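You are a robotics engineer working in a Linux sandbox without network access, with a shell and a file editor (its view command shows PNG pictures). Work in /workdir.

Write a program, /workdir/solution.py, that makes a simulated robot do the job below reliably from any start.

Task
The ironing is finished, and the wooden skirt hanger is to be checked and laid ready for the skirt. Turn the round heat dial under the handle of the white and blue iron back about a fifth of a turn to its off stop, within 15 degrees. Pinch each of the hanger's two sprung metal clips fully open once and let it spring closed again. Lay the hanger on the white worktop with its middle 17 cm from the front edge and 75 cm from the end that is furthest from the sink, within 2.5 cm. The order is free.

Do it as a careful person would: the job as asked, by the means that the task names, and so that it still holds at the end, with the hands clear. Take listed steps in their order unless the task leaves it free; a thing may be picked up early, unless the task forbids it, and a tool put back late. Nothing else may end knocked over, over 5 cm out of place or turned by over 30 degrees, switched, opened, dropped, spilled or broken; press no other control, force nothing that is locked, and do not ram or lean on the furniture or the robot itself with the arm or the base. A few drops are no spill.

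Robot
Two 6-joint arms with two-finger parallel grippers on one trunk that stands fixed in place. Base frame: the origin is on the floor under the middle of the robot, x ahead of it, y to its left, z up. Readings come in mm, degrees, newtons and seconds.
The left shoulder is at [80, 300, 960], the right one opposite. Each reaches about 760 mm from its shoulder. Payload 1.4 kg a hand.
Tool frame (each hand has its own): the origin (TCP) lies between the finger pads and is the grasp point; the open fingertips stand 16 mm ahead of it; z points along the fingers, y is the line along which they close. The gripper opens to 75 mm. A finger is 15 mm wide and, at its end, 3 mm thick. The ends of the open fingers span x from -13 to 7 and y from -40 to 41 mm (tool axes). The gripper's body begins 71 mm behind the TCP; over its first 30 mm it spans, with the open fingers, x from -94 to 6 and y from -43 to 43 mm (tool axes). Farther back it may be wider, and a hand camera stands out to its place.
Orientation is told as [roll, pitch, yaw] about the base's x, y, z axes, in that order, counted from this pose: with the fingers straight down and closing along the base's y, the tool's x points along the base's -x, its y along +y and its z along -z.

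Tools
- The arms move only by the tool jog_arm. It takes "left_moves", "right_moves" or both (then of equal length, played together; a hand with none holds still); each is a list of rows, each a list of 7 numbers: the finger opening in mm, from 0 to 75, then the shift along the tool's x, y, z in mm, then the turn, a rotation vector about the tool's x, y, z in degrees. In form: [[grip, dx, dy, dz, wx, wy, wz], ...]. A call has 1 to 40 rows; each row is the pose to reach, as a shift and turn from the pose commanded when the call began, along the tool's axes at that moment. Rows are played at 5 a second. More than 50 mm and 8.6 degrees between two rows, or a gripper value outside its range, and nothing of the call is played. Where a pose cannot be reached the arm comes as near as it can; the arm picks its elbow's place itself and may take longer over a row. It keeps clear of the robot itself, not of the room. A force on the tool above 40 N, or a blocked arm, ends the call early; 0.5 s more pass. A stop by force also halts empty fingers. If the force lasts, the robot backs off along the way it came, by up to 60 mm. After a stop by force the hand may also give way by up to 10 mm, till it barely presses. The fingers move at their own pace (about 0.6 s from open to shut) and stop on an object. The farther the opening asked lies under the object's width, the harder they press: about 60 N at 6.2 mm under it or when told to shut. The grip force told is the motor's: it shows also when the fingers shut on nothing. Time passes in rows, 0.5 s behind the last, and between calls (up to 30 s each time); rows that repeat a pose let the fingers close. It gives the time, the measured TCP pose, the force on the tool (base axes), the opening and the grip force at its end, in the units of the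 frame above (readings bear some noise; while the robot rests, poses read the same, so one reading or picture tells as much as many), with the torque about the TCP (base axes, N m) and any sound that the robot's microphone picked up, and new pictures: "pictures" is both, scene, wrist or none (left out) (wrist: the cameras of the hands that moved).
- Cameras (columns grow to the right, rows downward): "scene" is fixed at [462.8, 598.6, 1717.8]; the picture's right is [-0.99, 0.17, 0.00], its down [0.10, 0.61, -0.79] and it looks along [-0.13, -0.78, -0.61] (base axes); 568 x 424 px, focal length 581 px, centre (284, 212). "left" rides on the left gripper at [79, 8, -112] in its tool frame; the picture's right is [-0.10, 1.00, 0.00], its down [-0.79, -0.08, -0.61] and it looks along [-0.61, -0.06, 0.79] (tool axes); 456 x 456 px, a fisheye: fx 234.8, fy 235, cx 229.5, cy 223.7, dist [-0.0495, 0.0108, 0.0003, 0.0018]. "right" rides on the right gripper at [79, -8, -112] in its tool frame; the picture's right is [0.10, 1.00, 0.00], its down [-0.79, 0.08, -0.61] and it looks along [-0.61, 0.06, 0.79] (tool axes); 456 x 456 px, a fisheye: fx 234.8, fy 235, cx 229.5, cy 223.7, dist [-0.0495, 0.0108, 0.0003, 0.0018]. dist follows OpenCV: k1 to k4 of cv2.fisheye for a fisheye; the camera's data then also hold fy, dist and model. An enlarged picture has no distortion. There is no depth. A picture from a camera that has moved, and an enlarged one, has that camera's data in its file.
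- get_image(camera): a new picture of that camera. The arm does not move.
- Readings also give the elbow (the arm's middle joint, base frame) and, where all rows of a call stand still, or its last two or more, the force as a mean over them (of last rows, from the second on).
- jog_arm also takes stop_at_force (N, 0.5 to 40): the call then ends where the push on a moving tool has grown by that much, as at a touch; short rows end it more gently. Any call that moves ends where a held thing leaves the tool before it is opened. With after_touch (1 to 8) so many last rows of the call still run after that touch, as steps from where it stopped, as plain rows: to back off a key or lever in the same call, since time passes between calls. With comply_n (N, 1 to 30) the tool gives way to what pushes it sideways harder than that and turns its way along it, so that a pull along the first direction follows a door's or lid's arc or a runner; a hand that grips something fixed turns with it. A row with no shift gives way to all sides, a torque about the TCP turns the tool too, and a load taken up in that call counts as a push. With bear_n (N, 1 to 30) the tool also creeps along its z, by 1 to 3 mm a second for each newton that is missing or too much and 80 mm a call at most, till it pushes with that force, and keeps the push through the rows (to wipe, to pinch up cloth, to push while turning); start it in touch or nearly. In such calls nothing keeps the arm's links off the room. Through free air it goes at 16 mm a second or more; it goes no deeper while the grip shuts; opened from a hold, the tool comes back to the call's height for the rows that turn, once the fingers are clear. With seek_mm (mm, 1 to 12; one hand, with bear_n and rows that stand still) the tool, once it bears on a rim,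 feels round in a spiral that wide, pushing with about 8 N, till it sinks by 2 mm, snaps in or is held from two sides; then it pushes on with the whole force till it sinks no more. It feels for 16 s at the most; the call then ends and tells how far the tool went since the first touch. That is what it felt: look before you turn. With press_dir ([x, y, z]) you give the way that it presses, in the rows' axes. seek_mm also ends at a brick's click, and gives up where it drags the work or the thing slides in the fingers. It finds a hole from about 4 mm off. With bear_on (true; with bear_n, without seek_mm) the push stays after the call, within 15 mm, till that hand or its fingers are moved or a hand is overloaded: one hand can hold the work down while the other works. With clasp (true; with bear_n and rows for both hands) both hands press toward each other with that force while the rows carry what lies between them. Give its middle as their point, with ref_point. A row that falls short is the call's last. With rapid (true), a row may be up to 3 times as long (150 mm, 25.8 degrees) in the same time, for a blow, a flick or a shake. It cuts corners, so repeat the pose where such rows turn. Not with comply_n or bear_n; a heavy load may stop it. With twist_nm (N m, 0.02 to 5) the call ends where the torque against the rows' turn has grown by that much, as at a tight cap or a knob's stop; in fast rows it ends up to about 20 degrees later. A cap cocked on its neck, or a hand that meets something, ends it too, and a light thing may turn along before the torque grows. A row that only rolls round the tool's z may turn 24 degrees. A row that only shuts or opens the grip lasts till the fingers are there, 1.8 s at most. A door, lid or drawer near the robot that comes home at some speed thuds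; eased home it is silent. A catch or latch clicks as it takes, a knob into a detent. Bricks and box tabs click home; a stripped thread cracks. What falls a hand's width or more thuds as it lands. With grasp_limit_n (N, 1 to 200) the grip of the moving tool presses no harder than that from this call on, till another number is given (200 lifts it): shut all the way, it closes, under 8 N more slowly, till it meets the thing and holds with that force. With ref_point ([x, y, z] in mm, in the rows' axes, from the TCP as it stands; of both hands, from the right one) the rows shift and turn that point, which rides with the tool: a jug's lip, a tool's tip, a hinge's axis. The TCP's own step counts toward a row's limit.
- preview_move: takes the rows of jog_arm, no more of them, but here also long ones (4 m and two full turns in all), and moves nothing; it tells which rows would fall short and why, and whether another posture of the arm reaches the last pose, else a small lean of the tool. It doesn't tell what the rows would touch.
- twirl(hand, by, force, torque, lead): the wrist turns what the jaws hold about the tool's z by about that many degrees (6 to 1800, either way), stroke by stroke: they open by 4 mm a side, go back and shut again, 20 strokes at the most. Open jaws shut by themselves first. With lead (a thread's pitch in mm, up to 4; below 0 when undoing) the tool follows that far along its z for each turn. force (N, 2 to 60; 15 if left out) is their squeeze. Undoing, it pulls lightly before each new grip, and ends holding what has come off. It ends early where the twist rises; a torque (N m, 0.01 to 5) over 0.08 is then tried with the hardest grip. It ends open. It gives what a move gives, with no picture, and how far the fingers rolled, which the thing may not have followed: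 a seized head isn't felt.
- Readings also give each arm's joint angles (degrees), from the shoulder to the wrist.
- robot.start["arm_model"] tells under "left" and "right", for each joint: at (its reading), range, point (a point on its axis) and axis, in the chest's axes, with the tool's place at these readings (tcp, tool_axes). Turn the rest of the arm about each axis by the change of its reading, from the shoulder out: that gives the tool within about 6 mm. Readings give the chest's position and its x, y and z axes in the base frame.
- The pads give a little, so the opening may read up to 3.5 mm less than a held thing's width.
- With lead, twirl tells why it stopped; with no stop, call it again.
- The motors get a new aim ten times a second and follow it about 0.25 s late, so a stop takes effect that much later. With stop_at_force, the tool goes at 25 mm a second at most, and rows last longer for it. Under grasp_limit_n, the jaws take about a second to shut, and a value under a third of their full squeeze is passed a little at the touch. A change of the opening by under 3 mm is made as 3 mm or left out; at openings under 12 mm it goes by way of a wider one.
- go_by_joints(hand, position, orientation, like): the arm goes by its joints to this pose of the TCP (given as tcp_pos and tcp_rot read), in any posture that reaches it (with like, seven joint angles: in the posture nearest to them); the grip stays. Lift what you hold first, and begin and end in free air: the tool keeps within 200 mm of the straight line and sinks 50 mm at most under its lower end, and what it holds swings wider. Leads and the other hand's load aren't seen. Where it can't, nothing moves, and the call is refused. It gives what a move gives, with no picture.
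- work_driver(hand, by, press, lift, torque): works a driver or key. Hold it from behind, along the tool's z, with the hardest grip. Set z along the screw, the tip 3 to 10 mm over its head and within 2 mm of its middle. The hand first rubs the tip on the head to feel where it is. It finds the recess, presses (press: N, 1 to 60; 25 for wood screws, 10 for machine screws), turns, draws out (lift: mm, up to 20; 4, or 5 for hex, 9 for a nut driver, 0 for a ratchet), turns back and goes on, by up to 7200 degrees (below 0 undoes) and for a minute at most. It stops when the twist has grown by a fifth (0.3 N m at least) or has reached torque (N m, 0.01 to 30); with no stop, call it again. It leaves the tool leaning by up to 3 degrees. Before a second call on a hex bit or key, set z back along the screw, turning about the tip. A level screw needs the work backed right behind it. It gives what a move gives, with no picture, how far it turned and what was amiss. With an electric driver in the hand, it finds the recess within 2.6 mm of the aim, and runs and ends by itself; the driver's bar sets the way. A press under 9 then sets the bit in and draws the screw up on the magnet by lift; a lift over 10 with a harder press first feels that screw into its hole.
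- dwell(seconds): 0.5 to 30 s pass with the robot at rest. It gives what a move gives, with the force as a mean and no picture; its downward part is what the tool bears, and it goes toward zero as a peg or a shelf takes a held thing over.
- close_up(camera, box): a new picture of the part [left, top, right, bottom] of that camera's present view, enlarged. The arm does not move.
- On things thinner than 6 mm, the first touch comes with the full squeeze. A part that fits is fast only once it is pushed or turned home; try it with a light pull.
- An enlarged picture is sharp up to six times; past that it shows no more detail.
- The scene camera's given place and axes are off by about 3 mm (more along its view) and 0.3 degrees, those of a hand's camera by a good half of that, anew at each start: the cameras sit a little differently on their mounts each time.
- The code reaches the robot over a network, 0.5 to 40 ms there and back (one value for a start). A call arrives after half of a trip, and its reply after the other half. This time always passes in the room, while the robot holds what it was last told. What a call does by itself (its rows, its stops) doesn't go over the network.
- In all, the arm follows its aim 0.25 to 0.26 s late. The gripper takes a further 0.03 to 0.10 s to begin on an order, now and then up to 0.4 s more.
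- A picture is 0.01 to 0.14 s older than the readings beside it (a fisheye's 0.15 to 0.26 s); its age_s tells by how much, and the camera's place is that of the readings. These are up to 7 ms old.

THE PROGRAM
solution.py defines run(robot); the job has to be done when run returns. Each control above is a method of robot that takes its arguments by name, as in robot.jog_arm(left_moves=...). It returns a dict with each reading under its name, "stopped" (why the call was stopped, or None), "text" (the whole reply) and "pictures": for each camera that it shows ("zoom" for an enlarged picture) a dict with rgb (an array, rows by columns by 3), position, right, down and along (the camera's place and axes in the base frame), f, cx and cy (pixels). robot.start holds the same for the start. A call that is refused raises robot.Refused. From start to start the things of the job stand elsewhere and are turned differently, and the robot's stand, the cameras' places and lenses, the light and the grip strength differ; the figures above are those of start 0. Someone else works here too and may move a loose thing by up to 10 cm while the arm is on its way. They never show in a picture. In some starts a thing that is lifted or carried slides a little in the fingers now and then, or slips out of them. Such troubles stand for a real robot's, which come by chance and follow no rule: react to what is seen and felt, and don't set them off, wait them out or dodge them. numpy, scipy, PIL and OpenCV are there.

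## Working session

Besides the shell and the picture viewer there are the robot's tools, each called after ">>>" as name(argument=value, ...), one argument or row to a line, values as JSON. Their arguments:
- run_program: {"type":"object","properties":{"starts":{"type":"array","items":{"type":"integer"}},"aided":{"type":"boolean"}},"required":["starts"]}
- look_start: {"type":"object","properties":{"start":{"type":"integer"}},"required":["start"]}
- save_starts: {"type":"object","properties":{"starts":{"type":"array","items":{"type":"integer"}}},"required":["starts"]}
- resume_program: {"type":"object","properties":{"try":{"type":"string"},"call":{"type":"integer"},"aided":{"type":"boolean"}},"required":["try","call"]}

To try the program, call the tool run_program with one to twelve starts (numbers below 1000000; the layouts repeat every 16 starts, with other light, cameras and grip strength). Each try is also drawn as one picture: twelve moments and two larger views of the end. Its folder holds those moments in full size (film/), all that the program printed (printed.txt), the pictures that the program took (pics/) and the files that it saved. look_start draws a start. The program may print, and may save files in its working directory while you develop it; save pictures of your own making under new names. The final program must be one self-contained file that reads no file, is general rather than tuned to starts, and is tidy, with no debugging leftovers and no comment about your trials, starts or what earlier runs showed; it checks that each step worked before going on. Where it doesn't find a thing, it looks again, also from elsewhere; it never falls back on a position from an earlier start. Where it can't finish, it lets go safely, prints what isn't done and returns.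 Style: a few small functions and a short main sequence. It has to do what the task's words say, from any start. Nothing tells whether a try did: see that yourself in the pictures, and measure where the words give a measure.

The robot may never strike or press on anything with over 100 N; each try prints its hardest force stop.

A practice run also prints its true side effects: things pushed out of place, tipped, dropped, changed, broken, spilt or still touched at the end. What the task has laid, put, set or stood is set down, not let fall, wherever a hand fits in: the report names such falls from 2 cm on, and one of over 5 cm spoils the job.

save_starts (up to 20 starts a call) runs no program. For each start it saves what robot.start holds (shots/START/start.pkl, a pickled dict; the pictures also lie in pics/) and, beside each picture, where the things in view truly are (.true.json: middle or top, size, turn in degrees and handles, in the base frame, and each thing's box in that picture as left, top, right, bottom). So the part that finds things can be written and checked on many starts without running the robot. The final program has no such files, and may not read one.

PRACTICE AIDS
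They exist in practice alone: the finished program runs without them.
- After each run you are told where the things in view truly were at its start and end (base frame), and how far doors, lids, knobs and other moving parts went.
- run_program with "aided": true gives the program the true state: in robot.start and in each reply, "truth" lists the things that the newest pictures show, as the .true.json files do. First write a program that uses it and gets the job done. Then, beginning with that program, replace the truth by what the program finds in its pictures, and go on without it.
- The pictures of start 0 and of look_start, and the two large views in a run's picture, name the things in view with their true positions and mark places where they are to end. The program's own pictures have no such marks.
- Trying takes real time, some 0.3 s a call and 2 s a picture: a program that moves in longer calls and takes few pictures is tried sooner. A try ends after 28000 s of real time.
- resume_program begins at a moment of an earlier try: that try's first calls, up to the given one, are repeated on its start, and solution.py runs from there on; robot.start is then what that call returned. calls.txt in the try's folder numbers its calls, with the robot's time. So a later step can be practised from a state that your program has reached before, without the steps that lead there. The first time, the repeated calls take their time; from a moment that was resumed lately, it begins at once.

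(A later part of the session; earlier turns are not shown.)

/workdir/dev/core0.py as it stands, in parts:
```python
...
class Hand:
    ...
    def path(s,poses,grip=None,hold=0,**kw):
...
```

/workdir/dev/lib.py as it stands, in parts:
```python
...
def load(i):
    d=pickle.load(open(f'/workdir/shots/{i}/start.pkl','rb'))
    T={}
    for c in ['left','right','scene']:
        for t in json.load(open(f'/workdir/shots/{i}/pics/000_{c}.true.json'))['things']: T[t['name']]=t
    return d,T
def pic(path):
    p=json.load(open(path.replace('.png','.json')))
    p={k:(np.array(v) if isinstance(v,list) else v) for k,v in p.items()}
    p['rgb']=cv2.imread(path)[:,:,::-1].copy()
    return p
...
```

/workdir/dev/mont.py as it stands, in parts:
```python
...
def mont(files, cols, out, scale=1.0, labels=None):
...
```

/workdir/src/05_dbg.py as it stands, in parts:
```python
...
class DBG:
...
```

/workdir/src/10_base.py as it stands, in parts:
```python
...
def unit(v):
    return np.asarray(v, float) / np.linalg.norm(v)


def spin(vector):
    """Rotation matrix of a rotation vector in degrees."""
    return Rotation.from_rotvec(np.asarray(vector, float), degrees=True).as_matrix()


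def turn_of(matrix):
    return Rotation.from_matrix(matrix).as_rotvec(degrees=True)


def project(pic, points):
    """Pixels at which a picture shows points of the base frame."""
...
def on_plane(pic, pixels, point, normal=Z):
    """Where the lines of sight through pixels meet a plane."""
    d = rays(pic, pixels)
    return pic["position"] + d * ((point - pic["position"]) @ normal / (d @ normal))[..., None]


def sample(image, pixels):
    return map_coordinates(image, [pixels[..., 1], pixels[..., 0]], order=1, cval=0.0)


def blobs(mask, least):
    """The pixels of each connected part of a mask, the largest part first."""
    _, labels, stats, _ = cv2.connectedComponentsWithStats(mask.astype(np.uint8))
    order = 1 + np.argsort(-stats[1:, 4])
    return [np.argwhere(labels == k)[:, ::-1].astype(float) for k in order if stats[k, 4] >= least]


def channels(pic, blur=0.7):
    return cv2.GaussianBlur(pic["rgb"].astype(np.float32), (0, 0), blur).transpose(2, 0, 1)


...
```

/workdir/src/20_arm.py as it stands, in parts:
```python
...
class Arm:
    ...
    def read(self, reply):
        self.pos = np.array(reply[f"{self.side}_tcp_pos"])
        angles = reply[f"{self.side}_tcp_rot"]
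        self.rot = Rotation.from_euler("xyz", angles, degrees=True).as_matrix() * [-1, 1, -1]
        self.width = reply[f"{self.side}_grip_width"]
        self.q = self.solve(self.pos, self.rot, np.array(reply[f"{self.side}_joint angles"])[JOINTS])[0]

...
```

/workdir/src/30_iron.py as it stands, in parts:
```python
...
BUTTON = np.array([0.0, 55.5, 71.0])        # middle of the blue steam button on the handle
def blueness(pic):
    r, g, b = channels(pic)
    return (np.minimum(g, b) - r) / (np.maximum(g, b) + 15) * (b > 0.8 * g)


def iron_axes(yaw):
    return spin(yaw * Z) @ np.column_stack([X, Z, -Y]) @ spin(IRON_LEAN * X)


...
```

```bash
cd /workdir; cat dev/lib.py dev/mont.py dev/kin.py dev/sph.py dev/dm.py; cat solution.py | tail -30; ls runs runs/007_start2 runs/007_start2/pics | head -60
```

```text
import json,pickle,cv2,numpy as np
def load(i):
    d=pickle.load(open(f'/workdir/shots/{i}/start.pkl','rb'))
    T={}
    for c in ['left','right','scene']:
        for t in json.load(open(f'/workdir/shots/{i}/pics/000_{c}.true.json'))['things']: T[t['name']]=t
    return d,T
def pic(path):
    p=json.load(open(path.replace('.png','.json')))
    p={k:(np.array(v) if isinstance(v,list) else v) for k,v in p.items()}
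    p['rgb']=cv2.imread(path)[:,:,::-1].copy()
    return p
def proj(p,X):
    X=np.asarray(X,float); d=X-p['position']
    x,y,z=d@p['right'],d@p['down'],d@p['along']
    if p.get('model')=='fisheye':
        r=np.hypot(x,y)+1e-9; t=np.arctan2(r,z); k=p['dist']
        td=t*(1+k[0]*t**2+k[1]*t**4+k[2]*t**6+k[3]*t**8)
        return np.stack([p['cx']+p['f']*td*x/r,p['cy']+p['fy']*td*y/r],-1)
    return np.stack([p['cx']+p['f']*x/z,p['cy']+p['f']*y/z],-1)
def rectify(p,o,u,v,w,h,s=1.0):
    a,b=np.meshgrid(np.arange(w)/s,np.arange(h)/s)
    X=np.array(o)+a[...,None]*np.array(u)+b[...,None]*np.array(v)
    m=proj(p,X).astype(np.float32)
    return cv2.remap(p['rgb'],m[...,0],m[...,1],cv2.INTER_LINEAR)
def truecam(i):
    d,T=load(i); p=dict(d['pictures']['scene'])
    r=[]
    for t in json.load(open(f'/workdir/shots/{i}/pics/000_scene.true.json'))['things']:
        if 'box' in t and t['name'] in ('steam iron heat dial','skirt hanger left clip','skirt hanger right clip'):
            b=np.array(t['box']); r.append((b[:2]+b[2:])/2-proj(p,t['centre']))
    r=np.mean(r,0); p['cx']+=r[0]; p['cy']+=r[1]
    return p,T
import sys, cv2, numpy as np
def mont(files, cols, out, scale=1.0, labels=None):
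    ims=[cv2.imread(f) if isinstance(f,str) else f for f in files]
    ims=[cv2.resize(i,None,fx=scale,fy=scale,interpolation=cv2.INTER_AREA if scale<1 else cv2.INTER_CUBIC) for i in ims]
    h=max(i.shape[0] for i in ims); w=max(i.shape[1] for i in ims)
    rows=(len(ims)+cols-1)//cols
    M=np.zeros((rows*h,cols*w,3),np.uint8)
    for k,i in enumerate(ims):
        i=i.copy()
        lab=labels[k] if labels else (files[k].split('/')[-1] if isinstance(files[k],str) else str(k))
        cv2.putText(i,str(lab),(4,14),0,0.45,(0,255,255),1)
        M[k//cols*h:k//cols*h+i.shape[0],k%cols*w:k%cols*w+i.shape[1]]=i
    cv2.imwrite(out,M)
if __name__=='__main__':
    mont(sys.argv[4:],int(sys.argv[2]),sys.argv[1],float(sys.argv[3]))
import numpy as np, pickle
from scipy.spatial.transform import Rotation as Ro
from scipy.optimize import least_squares
IDX=[0,1,3,4,5,6]
class Arm:
    def __init__(s,start,hand):
        m=start['arm_model'][hand]; ch=np.array(start['chest position'])
        s.at=np.array(m['at'])[IDX]; s.rng=np.array(m['range'])[IDX]
        s.pt=np.array(m['point'])[IDX]+ch; s.ax=np.array(m['axis'])[IDX]; s.ax/=np.linalg.norm(s.ax,axis=1)[:,None]
        s.tcp=np.array(m['tcp'])+ch; s.R=Ro.from_matrix(np.array(m['tool_axes']).T).as_matrix()
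    def fk(s,q,full=False):
        R=np.eye(3); t=np.zeros(3); P=[];A=[]
        for i in range(6):
            P.append(R@s.pt[i]+t); A.append(R@s.ax[i])
            Ri=Ro.from_rotvec(s.ax[i]*np.radians(q[i]-s.at[i])).as_matrix()
            t=t+R@(s.pt[i]-Ri@s.pt[i]); R=R@Ri
        if full: return R@s.tcp+t,R@s.R,np.array(P),np.array(A)
        return R@s.tcp+t,R@s.R
    def ik(s,p,R,q0=None):
        q=np.array(q0 if q0 is not None else [0,40,100,20,90,0],float)
        for it in range(60):
            pp,RR,P,A=s.fk(q,True)
            e=np.r_[p-pp,200*Ro.from_matrix(R@RR.T).as_rotvec()]
            if np.linalg.norm(e)<0.05: break
            J=np.r_[np.cross(A,pp-P).T,200*A.T]
            dq=np.degrees(np.linalg.solve(J.T@J+100*np.eye(6),J.T@e))
            dq*=min(1,20/np.abs(dq).max()); q=np.clip(q+dq,s.rng[:,0],s.rng[:,1])
        return q,np.linalg.norm(e)
def unit(v): v=np.array(v,float); return v/np.linalg.norm(v)
def frame(z,x):
    z=unit(z); x=np.array(x,float); x=unit(x-z*(x@z)); return np.c_[x,np.cross(z,x),z]
def rot(ax,deg): return Ro.from_rotvec(unit(ax)*np.radians(deg)).as_matrix()
import sys; sys.path.insert(0,'/workdir/dev')
from kin import *; from lib import *
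def spheres(A,q,w):
    p,R,P,Ax=A.fk(q,True); S=[]
    for s in (1,-1):
        for x,z,t in [(1,12,2),(-8,-5,4),(0,-20,6),(-25,-22,6),(0,-45,10),(-45,-40,10),(-5,-62,12),(-45,-62,12),(-85,-62,12)]:
            S.append([*(p+R@[x,s*(w/2+t),z]),t+2])
        for x in (-5,-45,-85): S.append([*(p+R@[x,s*33,-78]),13])
    S+=[[*(p+R@[-44,0,z]),31] for z in (-100,-130,-160)]+[[*(p+R@[79,0,-120]),17],[*(p+R@[30,0,-115]),8]]
    S+=[[*P[4],42],[*P[3],42]]+[[*(P[3]+(P[2]-P[3])*t),36] for t in (.2,.4,.6,.8,1)]
    return np.array(S)
def room(S,top):
    x,y,z,r=(S-[top[0],top[1],0,0]).T
    def box(lo,hi):
        d=np.maximum(np.maximum(np.array(lo)-np.c_[x,y,z],np.c_[x,y,z]-np.array(hi)),0); return (np.linalg.norm(d,axis=1)-r).min()
    return dict(table=box([-155,-550,0],[500,900,910]),basin=box([172,-228,0],[500,350,1116]),basket=box([50,355,0],[500,900,1150]),iron=box([10,-490,0],[170,-340,1180]))
def gap(S,T): return (np.linalg.norm(S[:,None,:3]-T[None,:,:3],axis=2)-S[:,None,3]-T[None,:,3]).min()
def margin(A,q): return np.minimum(q-A.rng[:,0],A.rng[:,1]-q).min()
import sys; sys.path.insert(0,'dev')
from lib import *; from kin import *
from mont import mont
def wire(p,piv,a,ang,r,h,L,W,H,m0,m1):
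    l=unit(np.cross([0,0,1],a)); u=np.cross(a,l); n=-a
    e=np.cos(np.radians(ang))*l+np.sin(np.radians(ang))*u; f=np.cross(n,e)
    im=cv2.resize(p['rgb'][:,:,::-1],None,fx=2,fy=2,interpolation=cv2.INTER_CUBIC)
    t=np.linspace(0,2*np.pi,60)[:,None]
    def dr(X,c): cv2.polylines(im,[np.int32(((proj(p,X)+.5)*2-.5)*16)],False,c,1,cv2.LINE_AA,4)
    dr(piv+r*(np.cos(t)*l+np.sin(t)*u),(0,255,255)); dr(piv+n*h+r*(np.cos(t)*l+np.sin(t)*u),(0,255,0))
    for z in (h,H): dr(np.array([piv+n*z+e*L*s+f*W*k for s,k in [(1,1),(1,-1),(-1,-1),(-1,1),(1,1)]]),(255,0,0))
    dr(np.array([piv+n*H+e*m0,piv+n*H+e*m1]),(0,255,255))
    return im
if __name__=='__main__':
    a=unit([.928,-.338,.156]); ims=[]
    for f,piv,sh in [('runs/002_start0/pics/002_zoom.png',[579,-572,1019],(-1.8*6.84-3,-2*6.84-8)),('runs/002_start2/pics/002_zoom.png',[579,-422,1019],(2.1*10.6+0,1.4*10.6-10))]:
        p=pic(f); p['cx']+=sh[0]; p['cy']+=sh[1]
        im=wire(p,np.array(piv,float),a,70,24,6,21,5,14,8,19)
        ims.append(im[170:680,330:830])
    mont(ims,2,'dev/m.png',1.4)
        return None
    offsets = [iron_axes(0) @ point for point in (TANK_SEEN, BUTTON)]
    tank, button = (on_plane(pic, part.mean(0), (TOP + DIAL_HEIGHT + offset[2]) * Z)
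                    for part, offset in zip(parts, offsets))
    seen, known = button - tank, offsets[1] - offsets[0]
    if abs(np.linalg.norm(seen) - np.linalg.norm(known)) > 20:
        return None
    yaw = np.degrees(np.arctan2(seen[1], seen[0]) - np.arctan2(known[1], known[0]))
    return tank - spin(yaw * Z) @ offsets[0], iron_axes(yaw)


def stylus_axes(iron, slant=46, rise=12):
    """Tool axes that reach in under the handle with the fingers' sloping edge flat on the dial."""
    return iron @ spin(-rise * Z) @ spin(slant * Y) @ np.column_stack([Z, -Y, X])


def run(robot):
    H=Arm(robot,'right')
    D,F=find_iron(robot.start['pictures']['scene']); print(D,F[:,2])
    H.slide(H.pos+(1015-H.pos[2])*Z*(H.pos[2]<1000))
    H.fingers(0)
    R=stylus_axes(F)
    H.swing(D+F@[-130,30,90],R)
    DBG.verbose=True
    out=[]
    for off in [(-100,25,45),(-70,25,20),(-50,25,20),(-50,-10,20),(-30,20,25),(-33,14,25)]:
        print(off); H.settle(D+F@off,R)
        p=picture(robot,'right'); z=enlarge(robot,'right',p,[D+F@[a,b,0] for a in (-40,40) for b in (-40,40)])
        out.append((p,z,H.pos,H.rot))
    DBG.save('looks',(D,F,out))
runs:
002_start0
002_start2
003_start9
004_start3
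005_start3
006_start3
007_start1
007_start11
007_start14
007_start2

runs/007_start2:
calls.txt
film
film.png
looks.pkl
pics
printed.txt
solution.py

runs/007_start2/pics:
000_left.json
000_left.png
000_right.json
000_right.png
000_scene.json
000_scene.png
012_right.json
012_right.png
013_zoom.json
013_zoom.png
017_right.json
017_right.png
018_zoom.json
018_zoom.png
021_right.json
021_right.png
022_zoom.json
022_zoom.png
024_right.json
024_right.png
025_zoom.json
025_zoom.png
029_right.json
029_right.png
030_zoom.json
030_zoom.png
032_right.json
032_right.png
033_zoom.json
033_zoom.png
```

View /workdir/start0/pics/000_scene.png

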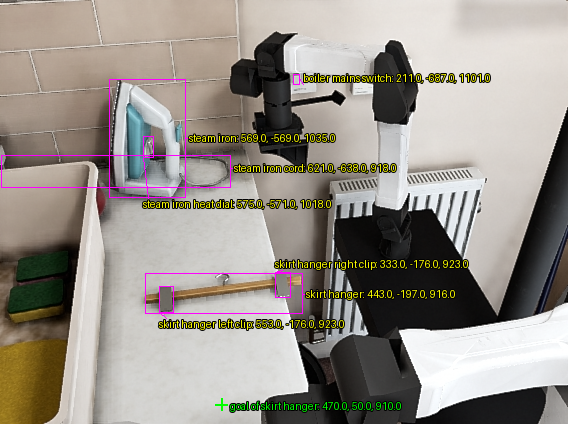

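```bash
cd /workdir; python3 - <<'E'
import pickle,sys,cv2
sys.path.insert(0,'dev')
from mont import mont
ims=[];lab=[]
for s in (2,11):
    D,F,L=pickle.load(open(f'runs/007_start{s}/looks.pkl','rb'))
    for k in (0,1,2,4):
        ims.append(L[k][0]['rgb'][:,:,::-1].copy()); lab.append(f'{s} {k}')
    print(L[0][1]['rgb'].shape, {k:v for k,v in L[0][1].items() if k!='rgb'})
mont(ims,4,'dev/m.png',0.9,lab)
ims=[]
for s in (2,11):
    D,F,L=pickle.load(open(f'runs/007_start{s}/looks.pkl','rb'))
    for k in (0,1,2,4):
        ims.append(L[k][1]['rgb'][:,:,::-1].copy())
mont(ims,4,'dev/m2.png',400/ims[0].shape[0],lab)
E
```

```text
(456, 456, 3) {'position': array([ 425.1, -243.9, 1029.1]), 'right': array([ 0.1406,  0.1111, -0.9838]), 'down': array([0.3744, 0.9139, 0.1568]), 'along': array([ 0.9166, -0.3903,  0.0869]), 'f': 749.8, 'cx': 166.6, 'cy': 655.1, 'age_s': 0.198}
(456, 456, 3) {'position': array([ 451.3, -380. , 1027.2]), 'right': array([ 0.1392,  0.0895, -0.9862]), 'down': array([0.4755, 0.8676, 0.1458]), 'along': array([ 0.8687, -0.4892,  0.0782]), 'f': 783.2, 'cx': 175.6, 'cy': 656.7, 'age_s': 0.183}
```

View /workdir/dev/m.png

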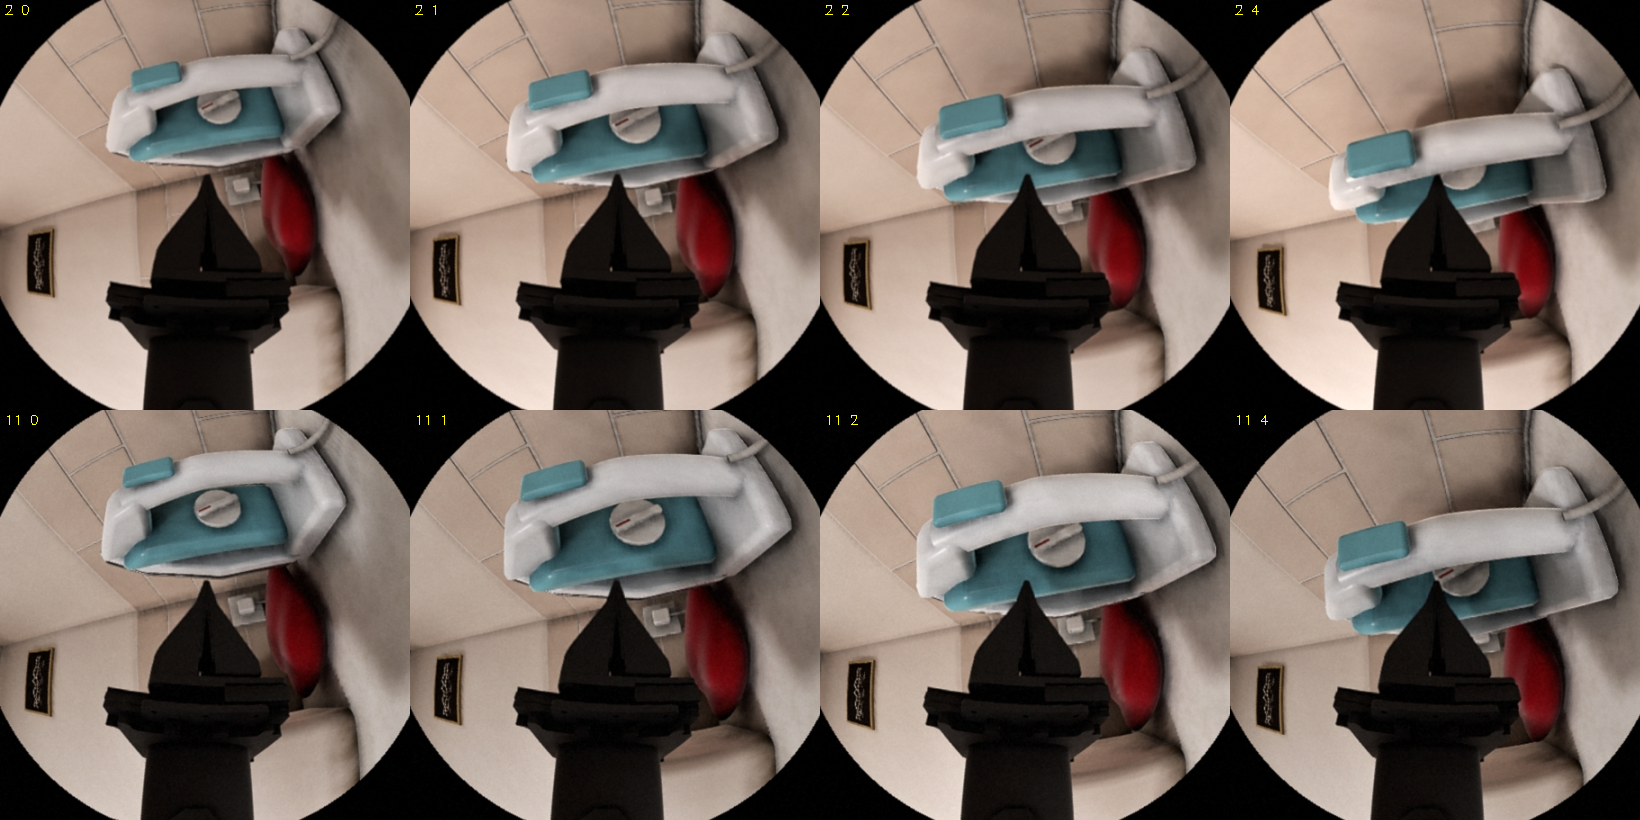

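View /workdir/dev/m2.png

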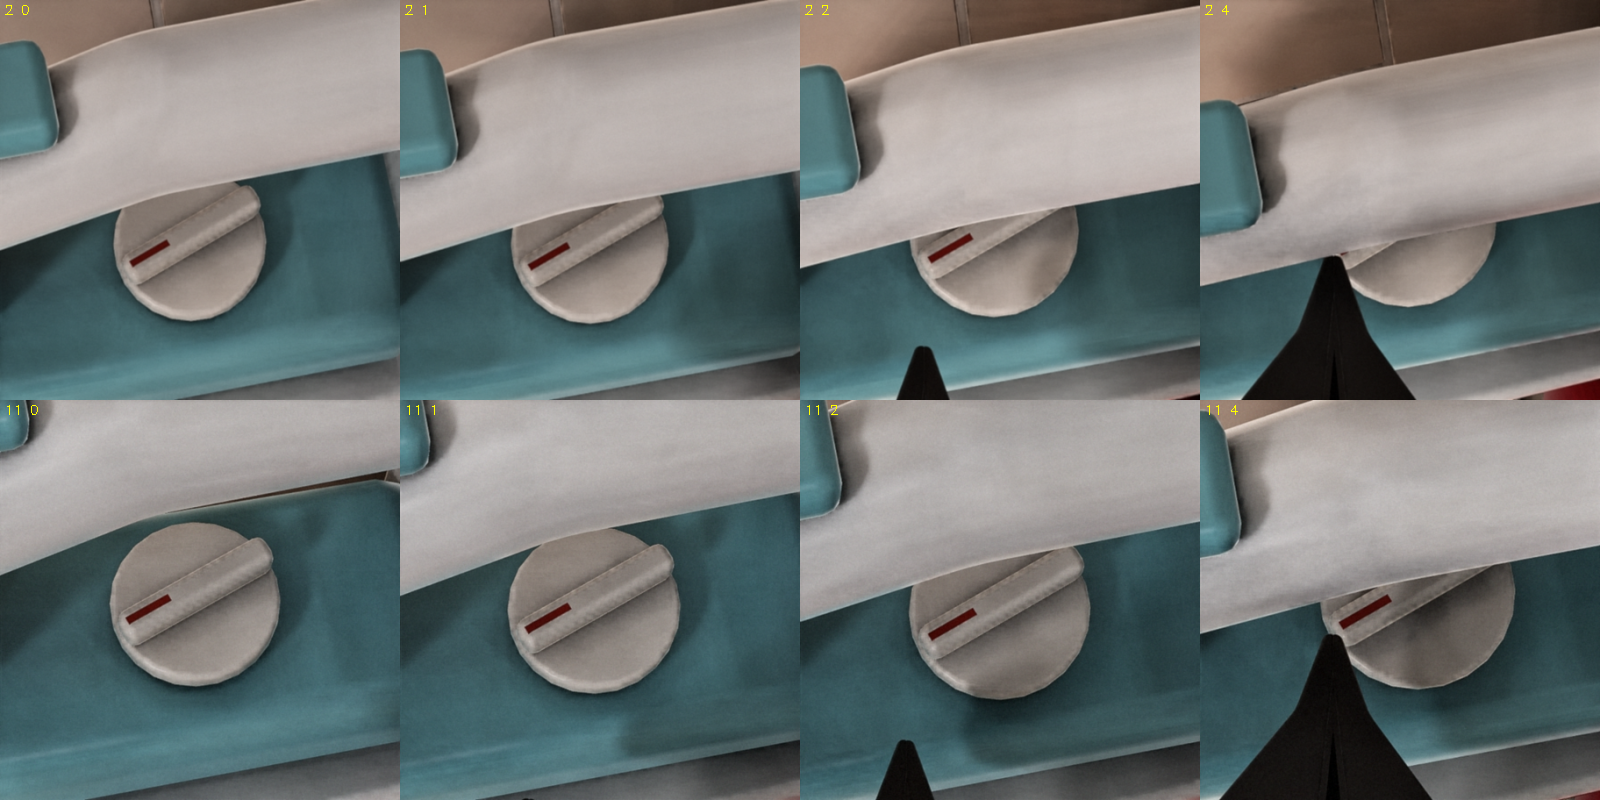

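```bash
cd /workdir; python3 - <<'E'
import json,sys
sys.path.insert(0,'dev')
from lib import *
d,T=load(2)
for k in T:
    if 'iron' in k or 'hanger' in k: print(k,{a:b for a,b in T[k].items() if a!='name'})
for s in (1,2,11,14):
    d,T=load(s); print(s,T['steam iron heat dial'])
E
tail -5 runs/007_start2/printed.txt; cat runs/007_start2/calls.txt | tail -5
```

```text
steam iron heat dial {'centre': [575.0, -421.0, 1018.0], 'handles': [[572.0, -420.0, 1018.0]], 'moves': 'turns', 'axis': [0.93, -0.34, 0.16], 'pivot': [579.0, -422.0, 1019.0], 'now': 70.0, 'shut_open': [0.0, 270.0], 'box': [284, 110, 295, 123]}
skirt hanger left clip {'centre': [576.0, -85.0, 923.0], 'handles': [[576.0, -104.0, 932.0]], 'moves': 'turns', 'axis': [1.0, 0.0, 0.0], 'pivot': [576.0, -89.0, 924.0], 'now': -0.0, 'shut_open': [0.0, 22.0], 'box': [230, 183, 243, 198]}
skirt hanger right clip {'centre': [356.0, -85.0, 923.0], 'handles': [[356.0, -104.0, 932.0]], 'moves': 'turns', 'axis': [1.0, 0.0, 0.0], 'pivot': [356.0, -89.0, 924.0], 'now': -0.0, 'shut_open': [0.0, 22.0], 'box': [291, 207, 304, 224]}
skirt hanger {'centre': [466.0, -106.0, 916.0], 'size': [300.0, 81.0, 12.0], 'yaw': -180.0, 'tilt': 0, 'foot_top_z': [910.0, 922.0], 'box': [228, 184, 312, 224]}
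steam iron {'centre': [569.0, -419.0, 1035.0], 'size': [272.0, 119.0, 148.0], 'yaw': 160.0, 'tilt': 99, 'foot_top_z': [889.0, 1181.0], 'box': [264, 67, 310, 152]}
steam iron cord {'centre': [621.0, -488.0, 918.0], 'corners': [[918.0, -475.0, 964.0], [918.0, -475.0, 949.0], [428.0, -398.0, 915.0], [406.0, -495.0, 913.0]], 'top_z': 978.0, 'box': [222, 98, 337, 157]}
1 {'name': 'steam iron heat dial', 'centre': [625.0, -471.0, 1018.0], 'handles': [[622.0, -470.0, 1018.0]], 'moves': 'turns', 'axis': [0.93, -0.34, 0.16], 'pivot': [629.0, -472.0, 1019.0], 'now': 70.0, 'shut_open': [0.0, 270.0], 'box': [213, 104, 222, 120]}
2 {'name': 'steam iron heat dial', 'centre': [575.0, -421.0, 1018.0], 'handles': [[572.0, -420.0, 1018.0]], 'moves': 'turns', 'axis': [0.93, -0.34, 0.16], 'pivot': [579.0, -422.0, 1019.0], 'now': 70.0, 'shut_open': [0.0, 270.0], 'box': [284, 110, 295, 123]}
11 {'name': 'steam iron heat dial', 'centre': [575.0, -571.0, 1018.0], 'handles': [[572.0, -570.0, 1018.0]], 'moves': 'turns', 'axis': [0.93, -0.34, 0.16], 'pivot': [579.0, -572.0, 1019.0], 'now': 70.0, 'shut_open': [0.0, 270.0], 'box': [154, 116, 160, 133]}
14 {'name': 'steam iron heat dial', 'centre': [575.0, -621.0, 1018.0], 'handles': [[572.0, -620.0, 1018.0]], 'moves': 'turns', 'axis': [0.93, -0.34, 0.16], 'pivot': [579.0, -622.0, 1019.0], 'now': 70.0, 'shut_open': [0.0, 270.0], 'box': [229, 119, 239, 135]}
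(-30, 20, 25)
   err [-0.1  0.5 -1.3] 1.4 dq [ 0.07  0.2  -0.12  0.34  0.2  -0.04] bias [-0.13 -0.16 -0.21  0.44  0.11  0.42]
   err [-0.2 -0.5  0.7] 0.8 dq [-0.06  0.   -0.02 -0.53  0.14  0.33] bias [-0.09 -0.16 -0.22  0.76  0.02  0.22]
(-33, 14, 25)
   err [-0.3 -0.6 -0.4] 0.8 dq [-0.05  0.28 -0.17 -0.26  0.35 -0.49] bias [-0.06 -0.33 -0.12  0.93 -0.2   0.52]
25 31.2 s get_image
26 31.3 s close_up
27 32.6 s jog_arm
28 32.7 s get_image
29 32.7 s close_up
```

```bash
cd /workdir; cat > dev/use.py <<'E'
import glob,sys,pickle
sys.path.insert(0,'/workdir/dev')
for f in sorted(glob.glob('/workdir/src/[0-8]*.py')): exec(compile(open(f).read(),f,'exec'))
from mont import mont
import lib
def draw(im,pic,P,c=(0,255,255),s=1,closed=False):
    cv2.polylines(im,[np.int32(((project(pic,P)+.5)*s-.5)*16)],closed,c,1,cv2.LINE_AA,4)
def dots(im,px,c=(0,0,255),s=1,r=1):
    for p in np.reshape(px,(-1,2)): cv2.circle(im,tuple(np.int32(((p+.5)*s-.5)*16).tolist()),r*16,c,-1,cv2.LINE_AA,4)
def bgr(pic,s=1): return cv2.resize(np.ascontiguousarray(pic['rgb'][:,:,::-1]),None,fx=s,fy=s,interpolation=cv2.INTER_CUBIC)
E
cat > src/32_dial.py <<'E'


DISC, DISC_THICK, RIB_HIGH = 23.0, 4.5, 7.0  # radius and thickness of the dial; height of its rib


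def spot_disc(pic, dial, iron):
    """Where a ring that is white inside and blue outside fits best near the expected dial."""
    u = np.arange(-80, 81.0)
    grid = dial + u[None, :, None] * iron[:, 0] + u[:, None, None] * iron[:, 1]
    blue = sample((blueness(pic) > 0.13).astype(np.float32), project(pic, grid))
    reach = np.hypot(*np.meshgrid(u[45:-45], u[45:-45]))
    best = (0.2, None)
    for scale in np.arange(0.85, 1.2, 0.03):
        inside, ring = reach < DISC * scale - 1, abs(reach - DISC * scale - 3) < 2
        score = cv2.filter2D(blue, -1, ring / ring.sum() - 3 * inside / inside.sum())
        if score.max() > best[0]:
            point = grid[np.unravel_index(score.argmax(), score.shape)]
            best = score.max(), pic["position"] + (point - pic["position"]) / scale
    return best[1]


def rim_pixels(pic, dial, iron, span):
    """Pixels on the dial's outline against the blue tank, and the height of each over its face."""
    radial = spin(np.arange(0, 360, 4)[:, None] * Z) @ X @ iron.T
    height = np.where(radial @ (pic["position"] - dial) > 0, -DISC_THICK, 0)
    steps = DISC + np.linspace(-span, span, 61)
    pixels = project(pic, dial + radial[:, None] * steps[:, None] + height[:, None, None] * iron[:, 2])
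    r, g, b = channels(pic)
    tint, blue = sample((g + b) / 2 - r, pixels), sample(blueness(pic), pixels)
    edge = gaussian_filter1d(tint, 2, order=1).argmax(1)
    good = (blue[:, :8].max(1) < 0.05) & (blue[:, -8:].min(1) > 0.13)
    return pixels[np.arange(len(edge)), edge][good], height[good]


def fit_iron(view, zoom, dial, iron):
    """The iron's frame from the dial's outline (in `zoom`) and the steam button (in `view`)."""
    parts = [part.mean(0) for part in blobs(blueness(view) > 0.13, 150)]
    button = min(parts, key=lambda p: np.linalg.norm(p - project(view, dial + iron @ BUTTON)))
    v = np.zeros(6)
    for span in (5, 3, 2):
        pixels, height = rim_pixels(zoom, dial + v[:3], spin(v[3:]) @ iron, span)
        if len(pixels) < 25:
            return None

        def misfit(v):
            origin, axes = dial + v[:3], spin(v[3:]) @ iron
            rim = on_plane(zoom, pixels, origin + height[:, None] * axes[:, 2], axes[:, 2]) - origin
            return np.r_[(np.hypot(*(rim @ axes)[:, :2].T) - DISC) / 0.3,
                         (project(view, origin + axes @ BUTTON) - button) / 2, v[3:] / 3]
        v = least_squares(misfit, v, loss="soft_l1").x
    DBG.fit = pixels, misfit(v)
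    return dial + v[:3], spin(v[3:]) @ iron


def dial_angle(zoom, dial, iron):
    """Degrees that the dial still stands from off, read from its red mark; None if that is hidden."""
    r, g, b = channels(zoom)
    for part in blobs(r > 1.6 * np.maximum(g, b) + 10, 30):
        mark = (on_plane(zoom, part, dial + RIB_HIGH * iron[:, 2], iron[:, 2]) - dial) @ iron
        x, y, _ = mark.mean(0)
        DBG.mark = mark
        if 8 < np.hypot(x, y) < 20:
            return np.degrees(np.arctan2(y, -x))
    return None
E
cat > dev/t2.py <<'E'
exec(open('/workdir/dev/use.py').read())
Ft=iron_axes(-110); print(Ft[:,2])
ims=[];lab=[]
for s in (1,2,11,14):
    d,T=lib.load(s); Dt=np.array(T['steam iron heat dial']['pivot'])+4.2*Ft[:,2]
    D0,F0,L=pickle.load(open(f'runs/007_start{s}/looks.pkl','rb'))
    print('start',s,'scene err',(D0-Dt)@Ft,turn_of(F0@Ft.T))
    for k,(p,z,pos,rot) in enumerate(L):
        D=spot_disc(p,D0,F0)
        if D is None: print(k,'no disc'); continue
        r=fit_iron(p,z,D,F0)
        if r is None: print(k,'no fit',(D-Dt)@Ft); continue
        D1,F1=r; a=dial_angle(z,D1,F1)
        m=DBG.mark; ev,V=np.linalg.eigh(np.cov(m[:,:2].T)); e=V[:,1]*np.sign(V[1,1]); pr=m[:,:2]@e
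        print(k,'tcp',(pos-D1)@F1,'coarse',(D-D1)@Ft,'err',(D1-Dt)@Ft,'rot',turn_of(F1@Ft.T)@Ft,'n',len(DBG.fit[0]),'rms %.2f'%np.median(abs(DBG.fit[1][:-5])),'btn',DBG.fit[1][-5:-3]*2,'ang %.1f %.1f r %.1f %.1f'%(a or -99,np.degrees(np.arctan2(e[1],-e[0])),pr.min(),pr.max()))
        if k in (0,2):
            im=bgr(z); t=spin(np.arange(0,361,6)[:,None]*Z)@X*DISC
            draw(im,z,D1+t@F1.T); draw(im,z,D1+(t-DISC_THICK*Z)@F1.T,(0,255,0)); dots(im,DBG.fit[0]); ims.append(im); lab.append(f'{s} {k}')
mont(ims,4,'dev/m.png',0.9,lab)
E
python3 dev/t2.py
```

```text
[-0.9  0.3 -0.2]
start 1 scene err [ 15.9  -2.4 -15.1] [-0.   0.  -0.5]
0 tcp [-80.5  28.1  19.5] coarse [-4.3  1.3  4.6] err [-1.7  3.5  7.6] rot [0.4 1.  6.6] n 83 rms 0.26 btn [-5.4 -1.4] ang 74.1 76.3 r 8.6 21.4
1 tcp [-48.8  28.   -4.6] coarse [-1.7  0.7  0.9] err [-1.3  3.6  7.6] rot [ 2.5  0.2 10.2] n 62 rms 0.25 btn [-3.6 -0.6] ang 77.6 78.8 r 9.1 21.8
2 tcp [-40.2  26.1   0.9] coarse [-3.   1.6  2.4] err [10.6  3.6  2.6] rot [ 3.4 -1.2  9.7] n 54 rms 0.28 btn [-1.6 -0.5] ang 77.1 78.2 r 9.2 22.0
3 tcp [-40.8 -14.3   2.9] coarse [-1.8 -0.2 -0.4] err [7.4 1.5 2. ] rot [-3.7  0.3  1.3] n 56 rms 0.25 btn [-17.3  -0.6] ang 67.9 72.1 r 7.7 20.3
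4 tcp [-21.7  20.4   7.3] coarse [-1.  -0.1 -6.7] err [11.2  2.4  0.6] rot [ 3.7  1.4 10.2] n 38 rms 0.26 btn [-1.6 -0.3] ang 77.6 78.7 r 9.2 22.0
5 tcp [-23.5  15.8   6.5] coarse [-0.9 -0.  -7. ] err [8.1 1.9 0.9] rot [ 4.5  2.1 11.6] n 39 rms 0.27 btn [-1.6 -0.3] ang 77.5 78.9 r 9.4 22.1
start 2 scene err [-2.5  2.2 13.9] [-0.   0.   2.5]
0 tcp [-87.8  33.8  62.4] coarse [-5.8  1.9  6. ] err [-6.7  0.4  8.4] rot [-1.7 -5.3  2.7] n 60 rms 0.32 btn [-3.5 -0.6] ang 69.1 70.4 r 8.8 21.0
1 tcp [-59.9  37.9  32.3] coarse [-3.8  1.9  4. ] err [-6.5 -0.9  5.5] rot [-0.3 -1.   8.3] n 54 rms 0.28 btn [-1. -1.] ang 74.4 75.2 r 9.1 21.5
2 no fit [ -6.2  89.7 -13.2]
3 tcp [-45.1   4.6  32.1] coarse [  0.6  -0.2 -10.9] err [-7.2 -3.7  3.9] rot [1.6 0.5 9.2] n 48 rms 0.16 btn [-3.7 -0.7] ang 74.6 75.3 r 9.2 21.5
4 tcp [-21.6  32.   32. ] coarse [  0.6  -5.  -20. ] err [-5.1 -3.1  5.8] rot [ 0.7  4.9 13.3] n 31 rms 0.23 btn [-0.5 -0.7] ang -99.0 104.2 r -37.7 -23.9
5 tcp [-24.   24.2  35.2] coarse [-1.3  0.1 -5.4] err [-7.8 -3.8  3.8] rot [0.3 3.  9.8] n 31 rms 0.23 btn [-1.  -0.7] ang -99.0 104.2 r -37.7 -23.9
start 11 scene err [-6.6  0.9  6. ] [ 0.   0.  -3.7]
0 tcp [-97.3  37.   37.4] coarse [-8.   2.8  8.9] err [-6.6 -0.7 11.5] rot [-4.4 -1.1  7.8] n 85 rms 0.28 btn [-4.3 -2. ] ang 72.3 74.3 r 8.6 21.3
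1 tcp [-63.8  39.3  14.6] coarse [-5.4  2.5  7.9] err [-7.4 -1.3 10.5] rot [-3.  -1.6 10.7] n 65 rms 0.36 btn [-3.3 -1. ] ang 75.5 76.7 r 8.9 21.6
2 tcp [-44.6  37.4  13.9] coarse [-3.   1.9  3.6] err [-9.  -2.6 10.6] rot [-1.  -4.4  7.9] n 56 rms 0.29 btn [-0.3 -1. ] ang 74.0 74.0 r 9.2 21.8
3 tcp [-47.1  -6.2  15.7] coarse [-2.2  0.1  2.5] err [-10.5  -4.    7.5] rot [-8.2 -2.1  1.6] n 58 rms 0.37 btn [-15.2  -0.1] ang 66.8 70.4 r 7.7 20.2
4 no fit [ -3.   89.3 -22.4]
5 no fit [ -7.2  90.4 -22.5]
start 14 scene err [ 5.1 -0.5 -2.6] [-0.   0.   1.9]
0 tcp [-92.5  30.1  40.2] coarse [-2.8  1.1  3.3] err [1.5 5.3 4.5] rot [-0.3  0.5  6. ] n 62 rms 0.48 btn [-4.2 -1.6] ang 73.4 74.6 r 8.7 21.1
1 tcp [-63.1  22.6  18.9] coarse [-1.5  0.8  0.2] err [1.  5.6 6.1] rot [ 2.5 -6.   2.6] n 56 rms 0.44 btn [-3.3 -0.4] ang 71.4 70.8 r 9.3 21.4
2 tcp [-43.4  25.2  12.8] coarse [-0.1  0.2 -3.4] err [2.4 6.2 5.5] rot [ 3.  -0.2  8.4] n 49 rms 0.59 btn [-1.6 -0.5] ang 75.7 76.1 r 9.3 21.7
3 tcp [-47.6 -14.9  11.2] coarse [-0.5 -0.1 -3. ] err [1.8 4.6 5. ] rot [-4.3  1.7  1.6] n 51 rms 0.50 btn [-16.4  -0.6] ang 67.7 71.5 r 7.8 20.1
4 no fit [-14.3 -95.7 -23.8]
5 tcp [-26.5  14.7  16.7] coarse [ 0.1  0.  -6.2] err [-0.   4.5  3.8] rot [ 3.8  3.4 10.2] n 35 rms 0.36 btn [-2.1 -0.3] ang 77.1 78.3 r 9.4 21.8
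```

```bash
cd /workdir; cat > dev/t3.py <<'E'
exec(open('/workdir/dev/use.py').read())
Ft=iron_axes(-110)
ims=[];lab=[]
for s in (11,14):
    d,T=lib.load(s); Dt=np.array(T['steam iron heat dial']['pivot'])+4.2*Ft[:,2]
    D0,F0,L=pickle.load(open(f'runs/007_start{s}/looks.pkl','rb'))
    for k in (0,2,3):
        p=L[k][0]; im=bgr(p,2); t=spin(np.arange(0,361,6)[:,None]*Z)@X*DISC
        draw(im,p,Dt+t@Ft.T,s=2); dots(im,project(p,Dt+Ft@BUTTON),s=2,r=3); draw(im,p,Dt+np.array([[0,y,54.5] for y in range(-80,100,10)])@Ft.T,s=2)
        draw(im,p,Dt+np.array([[0,y,-4.5] for y in range(-80,100,10)])@Ft.T,(0,255,0),s=2)
        ims.append(im[30:530,180:880]); lab.append(f'{s} {k}')
mont(ims,3,'dev/m.png',0.85,lab)
E
python3 dev/t3.py
```

```text
(no output)
```

View /workdir/dev/m.png

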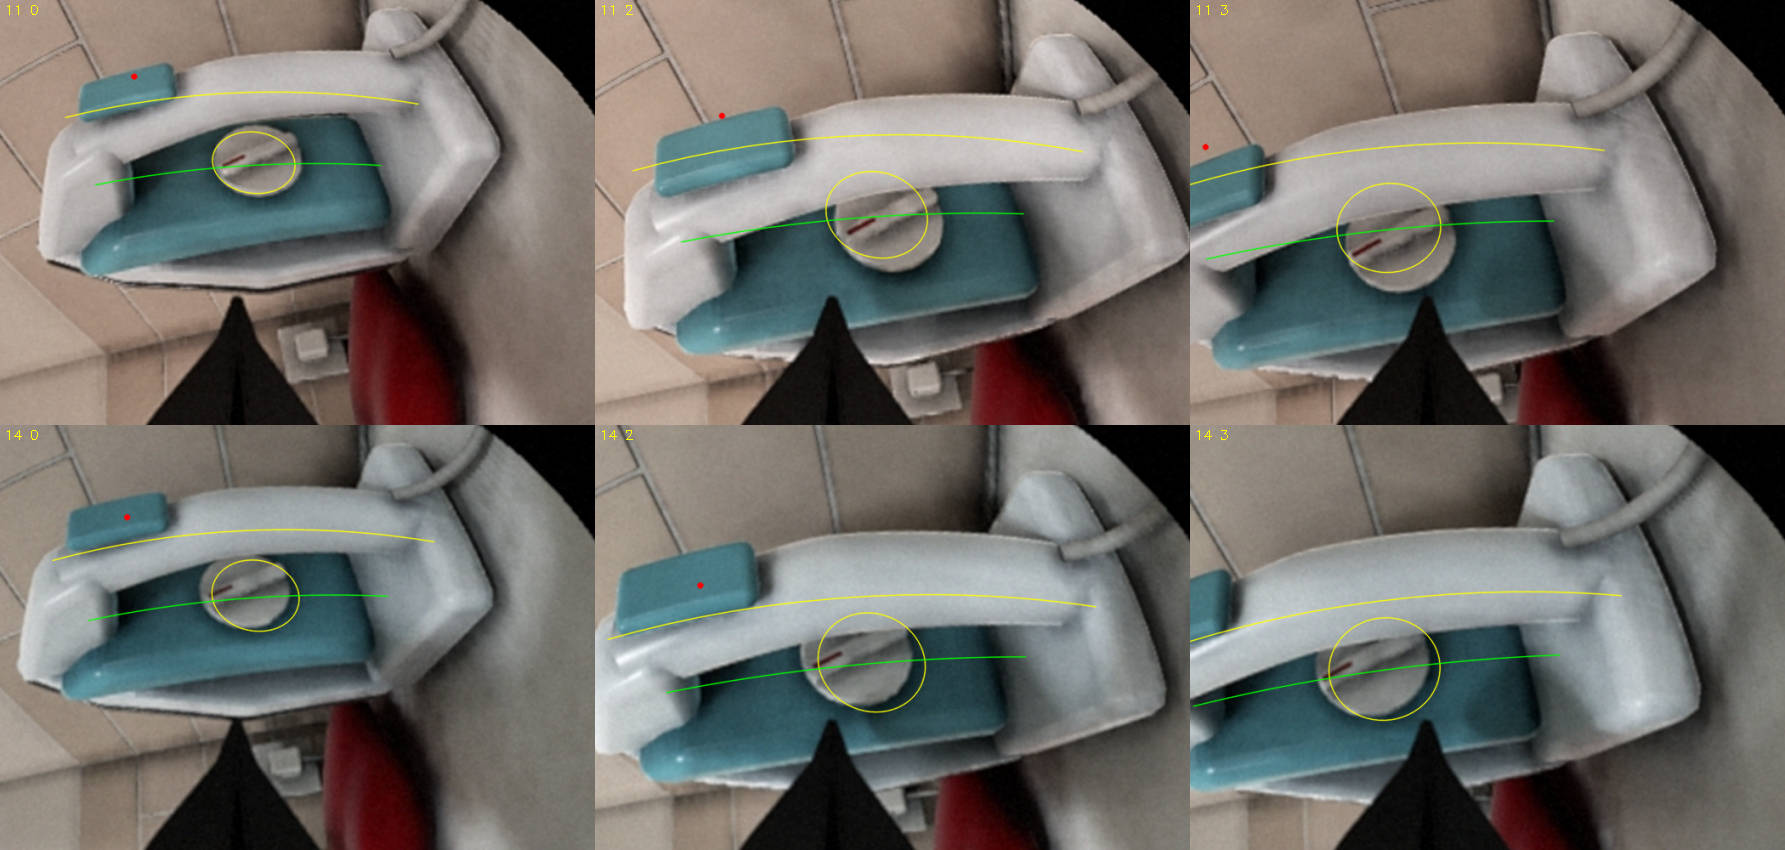

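```bash
cd /workdir; cat > dev/t4.py <<'E'
exec(open('/workdir/dev/use.py').read())
Ft=iron_axes(-110)
def corners(p,D,F):
    parts=blobs(blueness(p)>0.13,100)
    btn=min(parts,key=lambda q:np.linalg.norm(q.mean(0)-project(p,D+F@[0,62,70])))
    tank=np.vstack([q for q in parts if q is not btn])
    flat=(on_plane(p,tank,D-15*F[:,2],F[:,2])-D)@F
    out=[btn.mean(0)]
    for way in ([-.5,1,0],[-1,-1,0]):
        sc=flat@unit(way); w=np.exp((sc-sc.max())/1.0); out.append(w@tank/w.sum())
    return np.array(out),btn
obs=[];ims=[];lab=[]
for s in (1,2,11,14):
    d,T=lib.load(s); Dt=np.array(T['steam iron heat dial']['pivot'])+4.2*Ft[:,2]
    D0,F0,L=pickle.load(open(f'runs/007_start{s}/looks.pkl','rb'))
    for k,(p,z,pos,rot) in enumerate(L):
        c,btn=corners(p,Dt,Ft)
        D=spot_disc(p,D0,F0)
        if np.linalg.norm(D-Dt)>40: D=prev
        r=fit_iron(p,z,D,F0); prev=D
        if r is None: continue
        px,h=rim_pixels(z,*r,2)
        R,G,B=channels(z); m=[q for q in blobs(R>1.6*np.maximum(G,B)+10,30) if np.linalg.norm(on_plane(z,q.mean(0),r[0],r[1][:,2])-r[0])<22]
        ends=None
        if m and k<4:
            q=m[0]; ev,V=np.linalg.eigh(np.cov(q.T)); e=V[:,1]*np.sign(V[0,1]); ends=q.mean(0)+np.outer([-1,1],e)*np.sqrt(3*ev[1])
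        obs.append(dict(s=s,k=k,p=p,z=z,c=c,px=px,h=h,ends=ends,Dt=Dt,pos=pos,rot=rot))
        if k in (0,3,5): im=bgr(p); dots(im,c,r=2); ims.append(im[:260,60:420]); lab.append(f'{s} {k}')
mont(ims,4,'dev/m.png',1.1,lab); pickle.dump(obs,open('dev/dialobs.pkl','wb')); print(len(obs))
E
python3 dev/t4.py
```

```text
23
```

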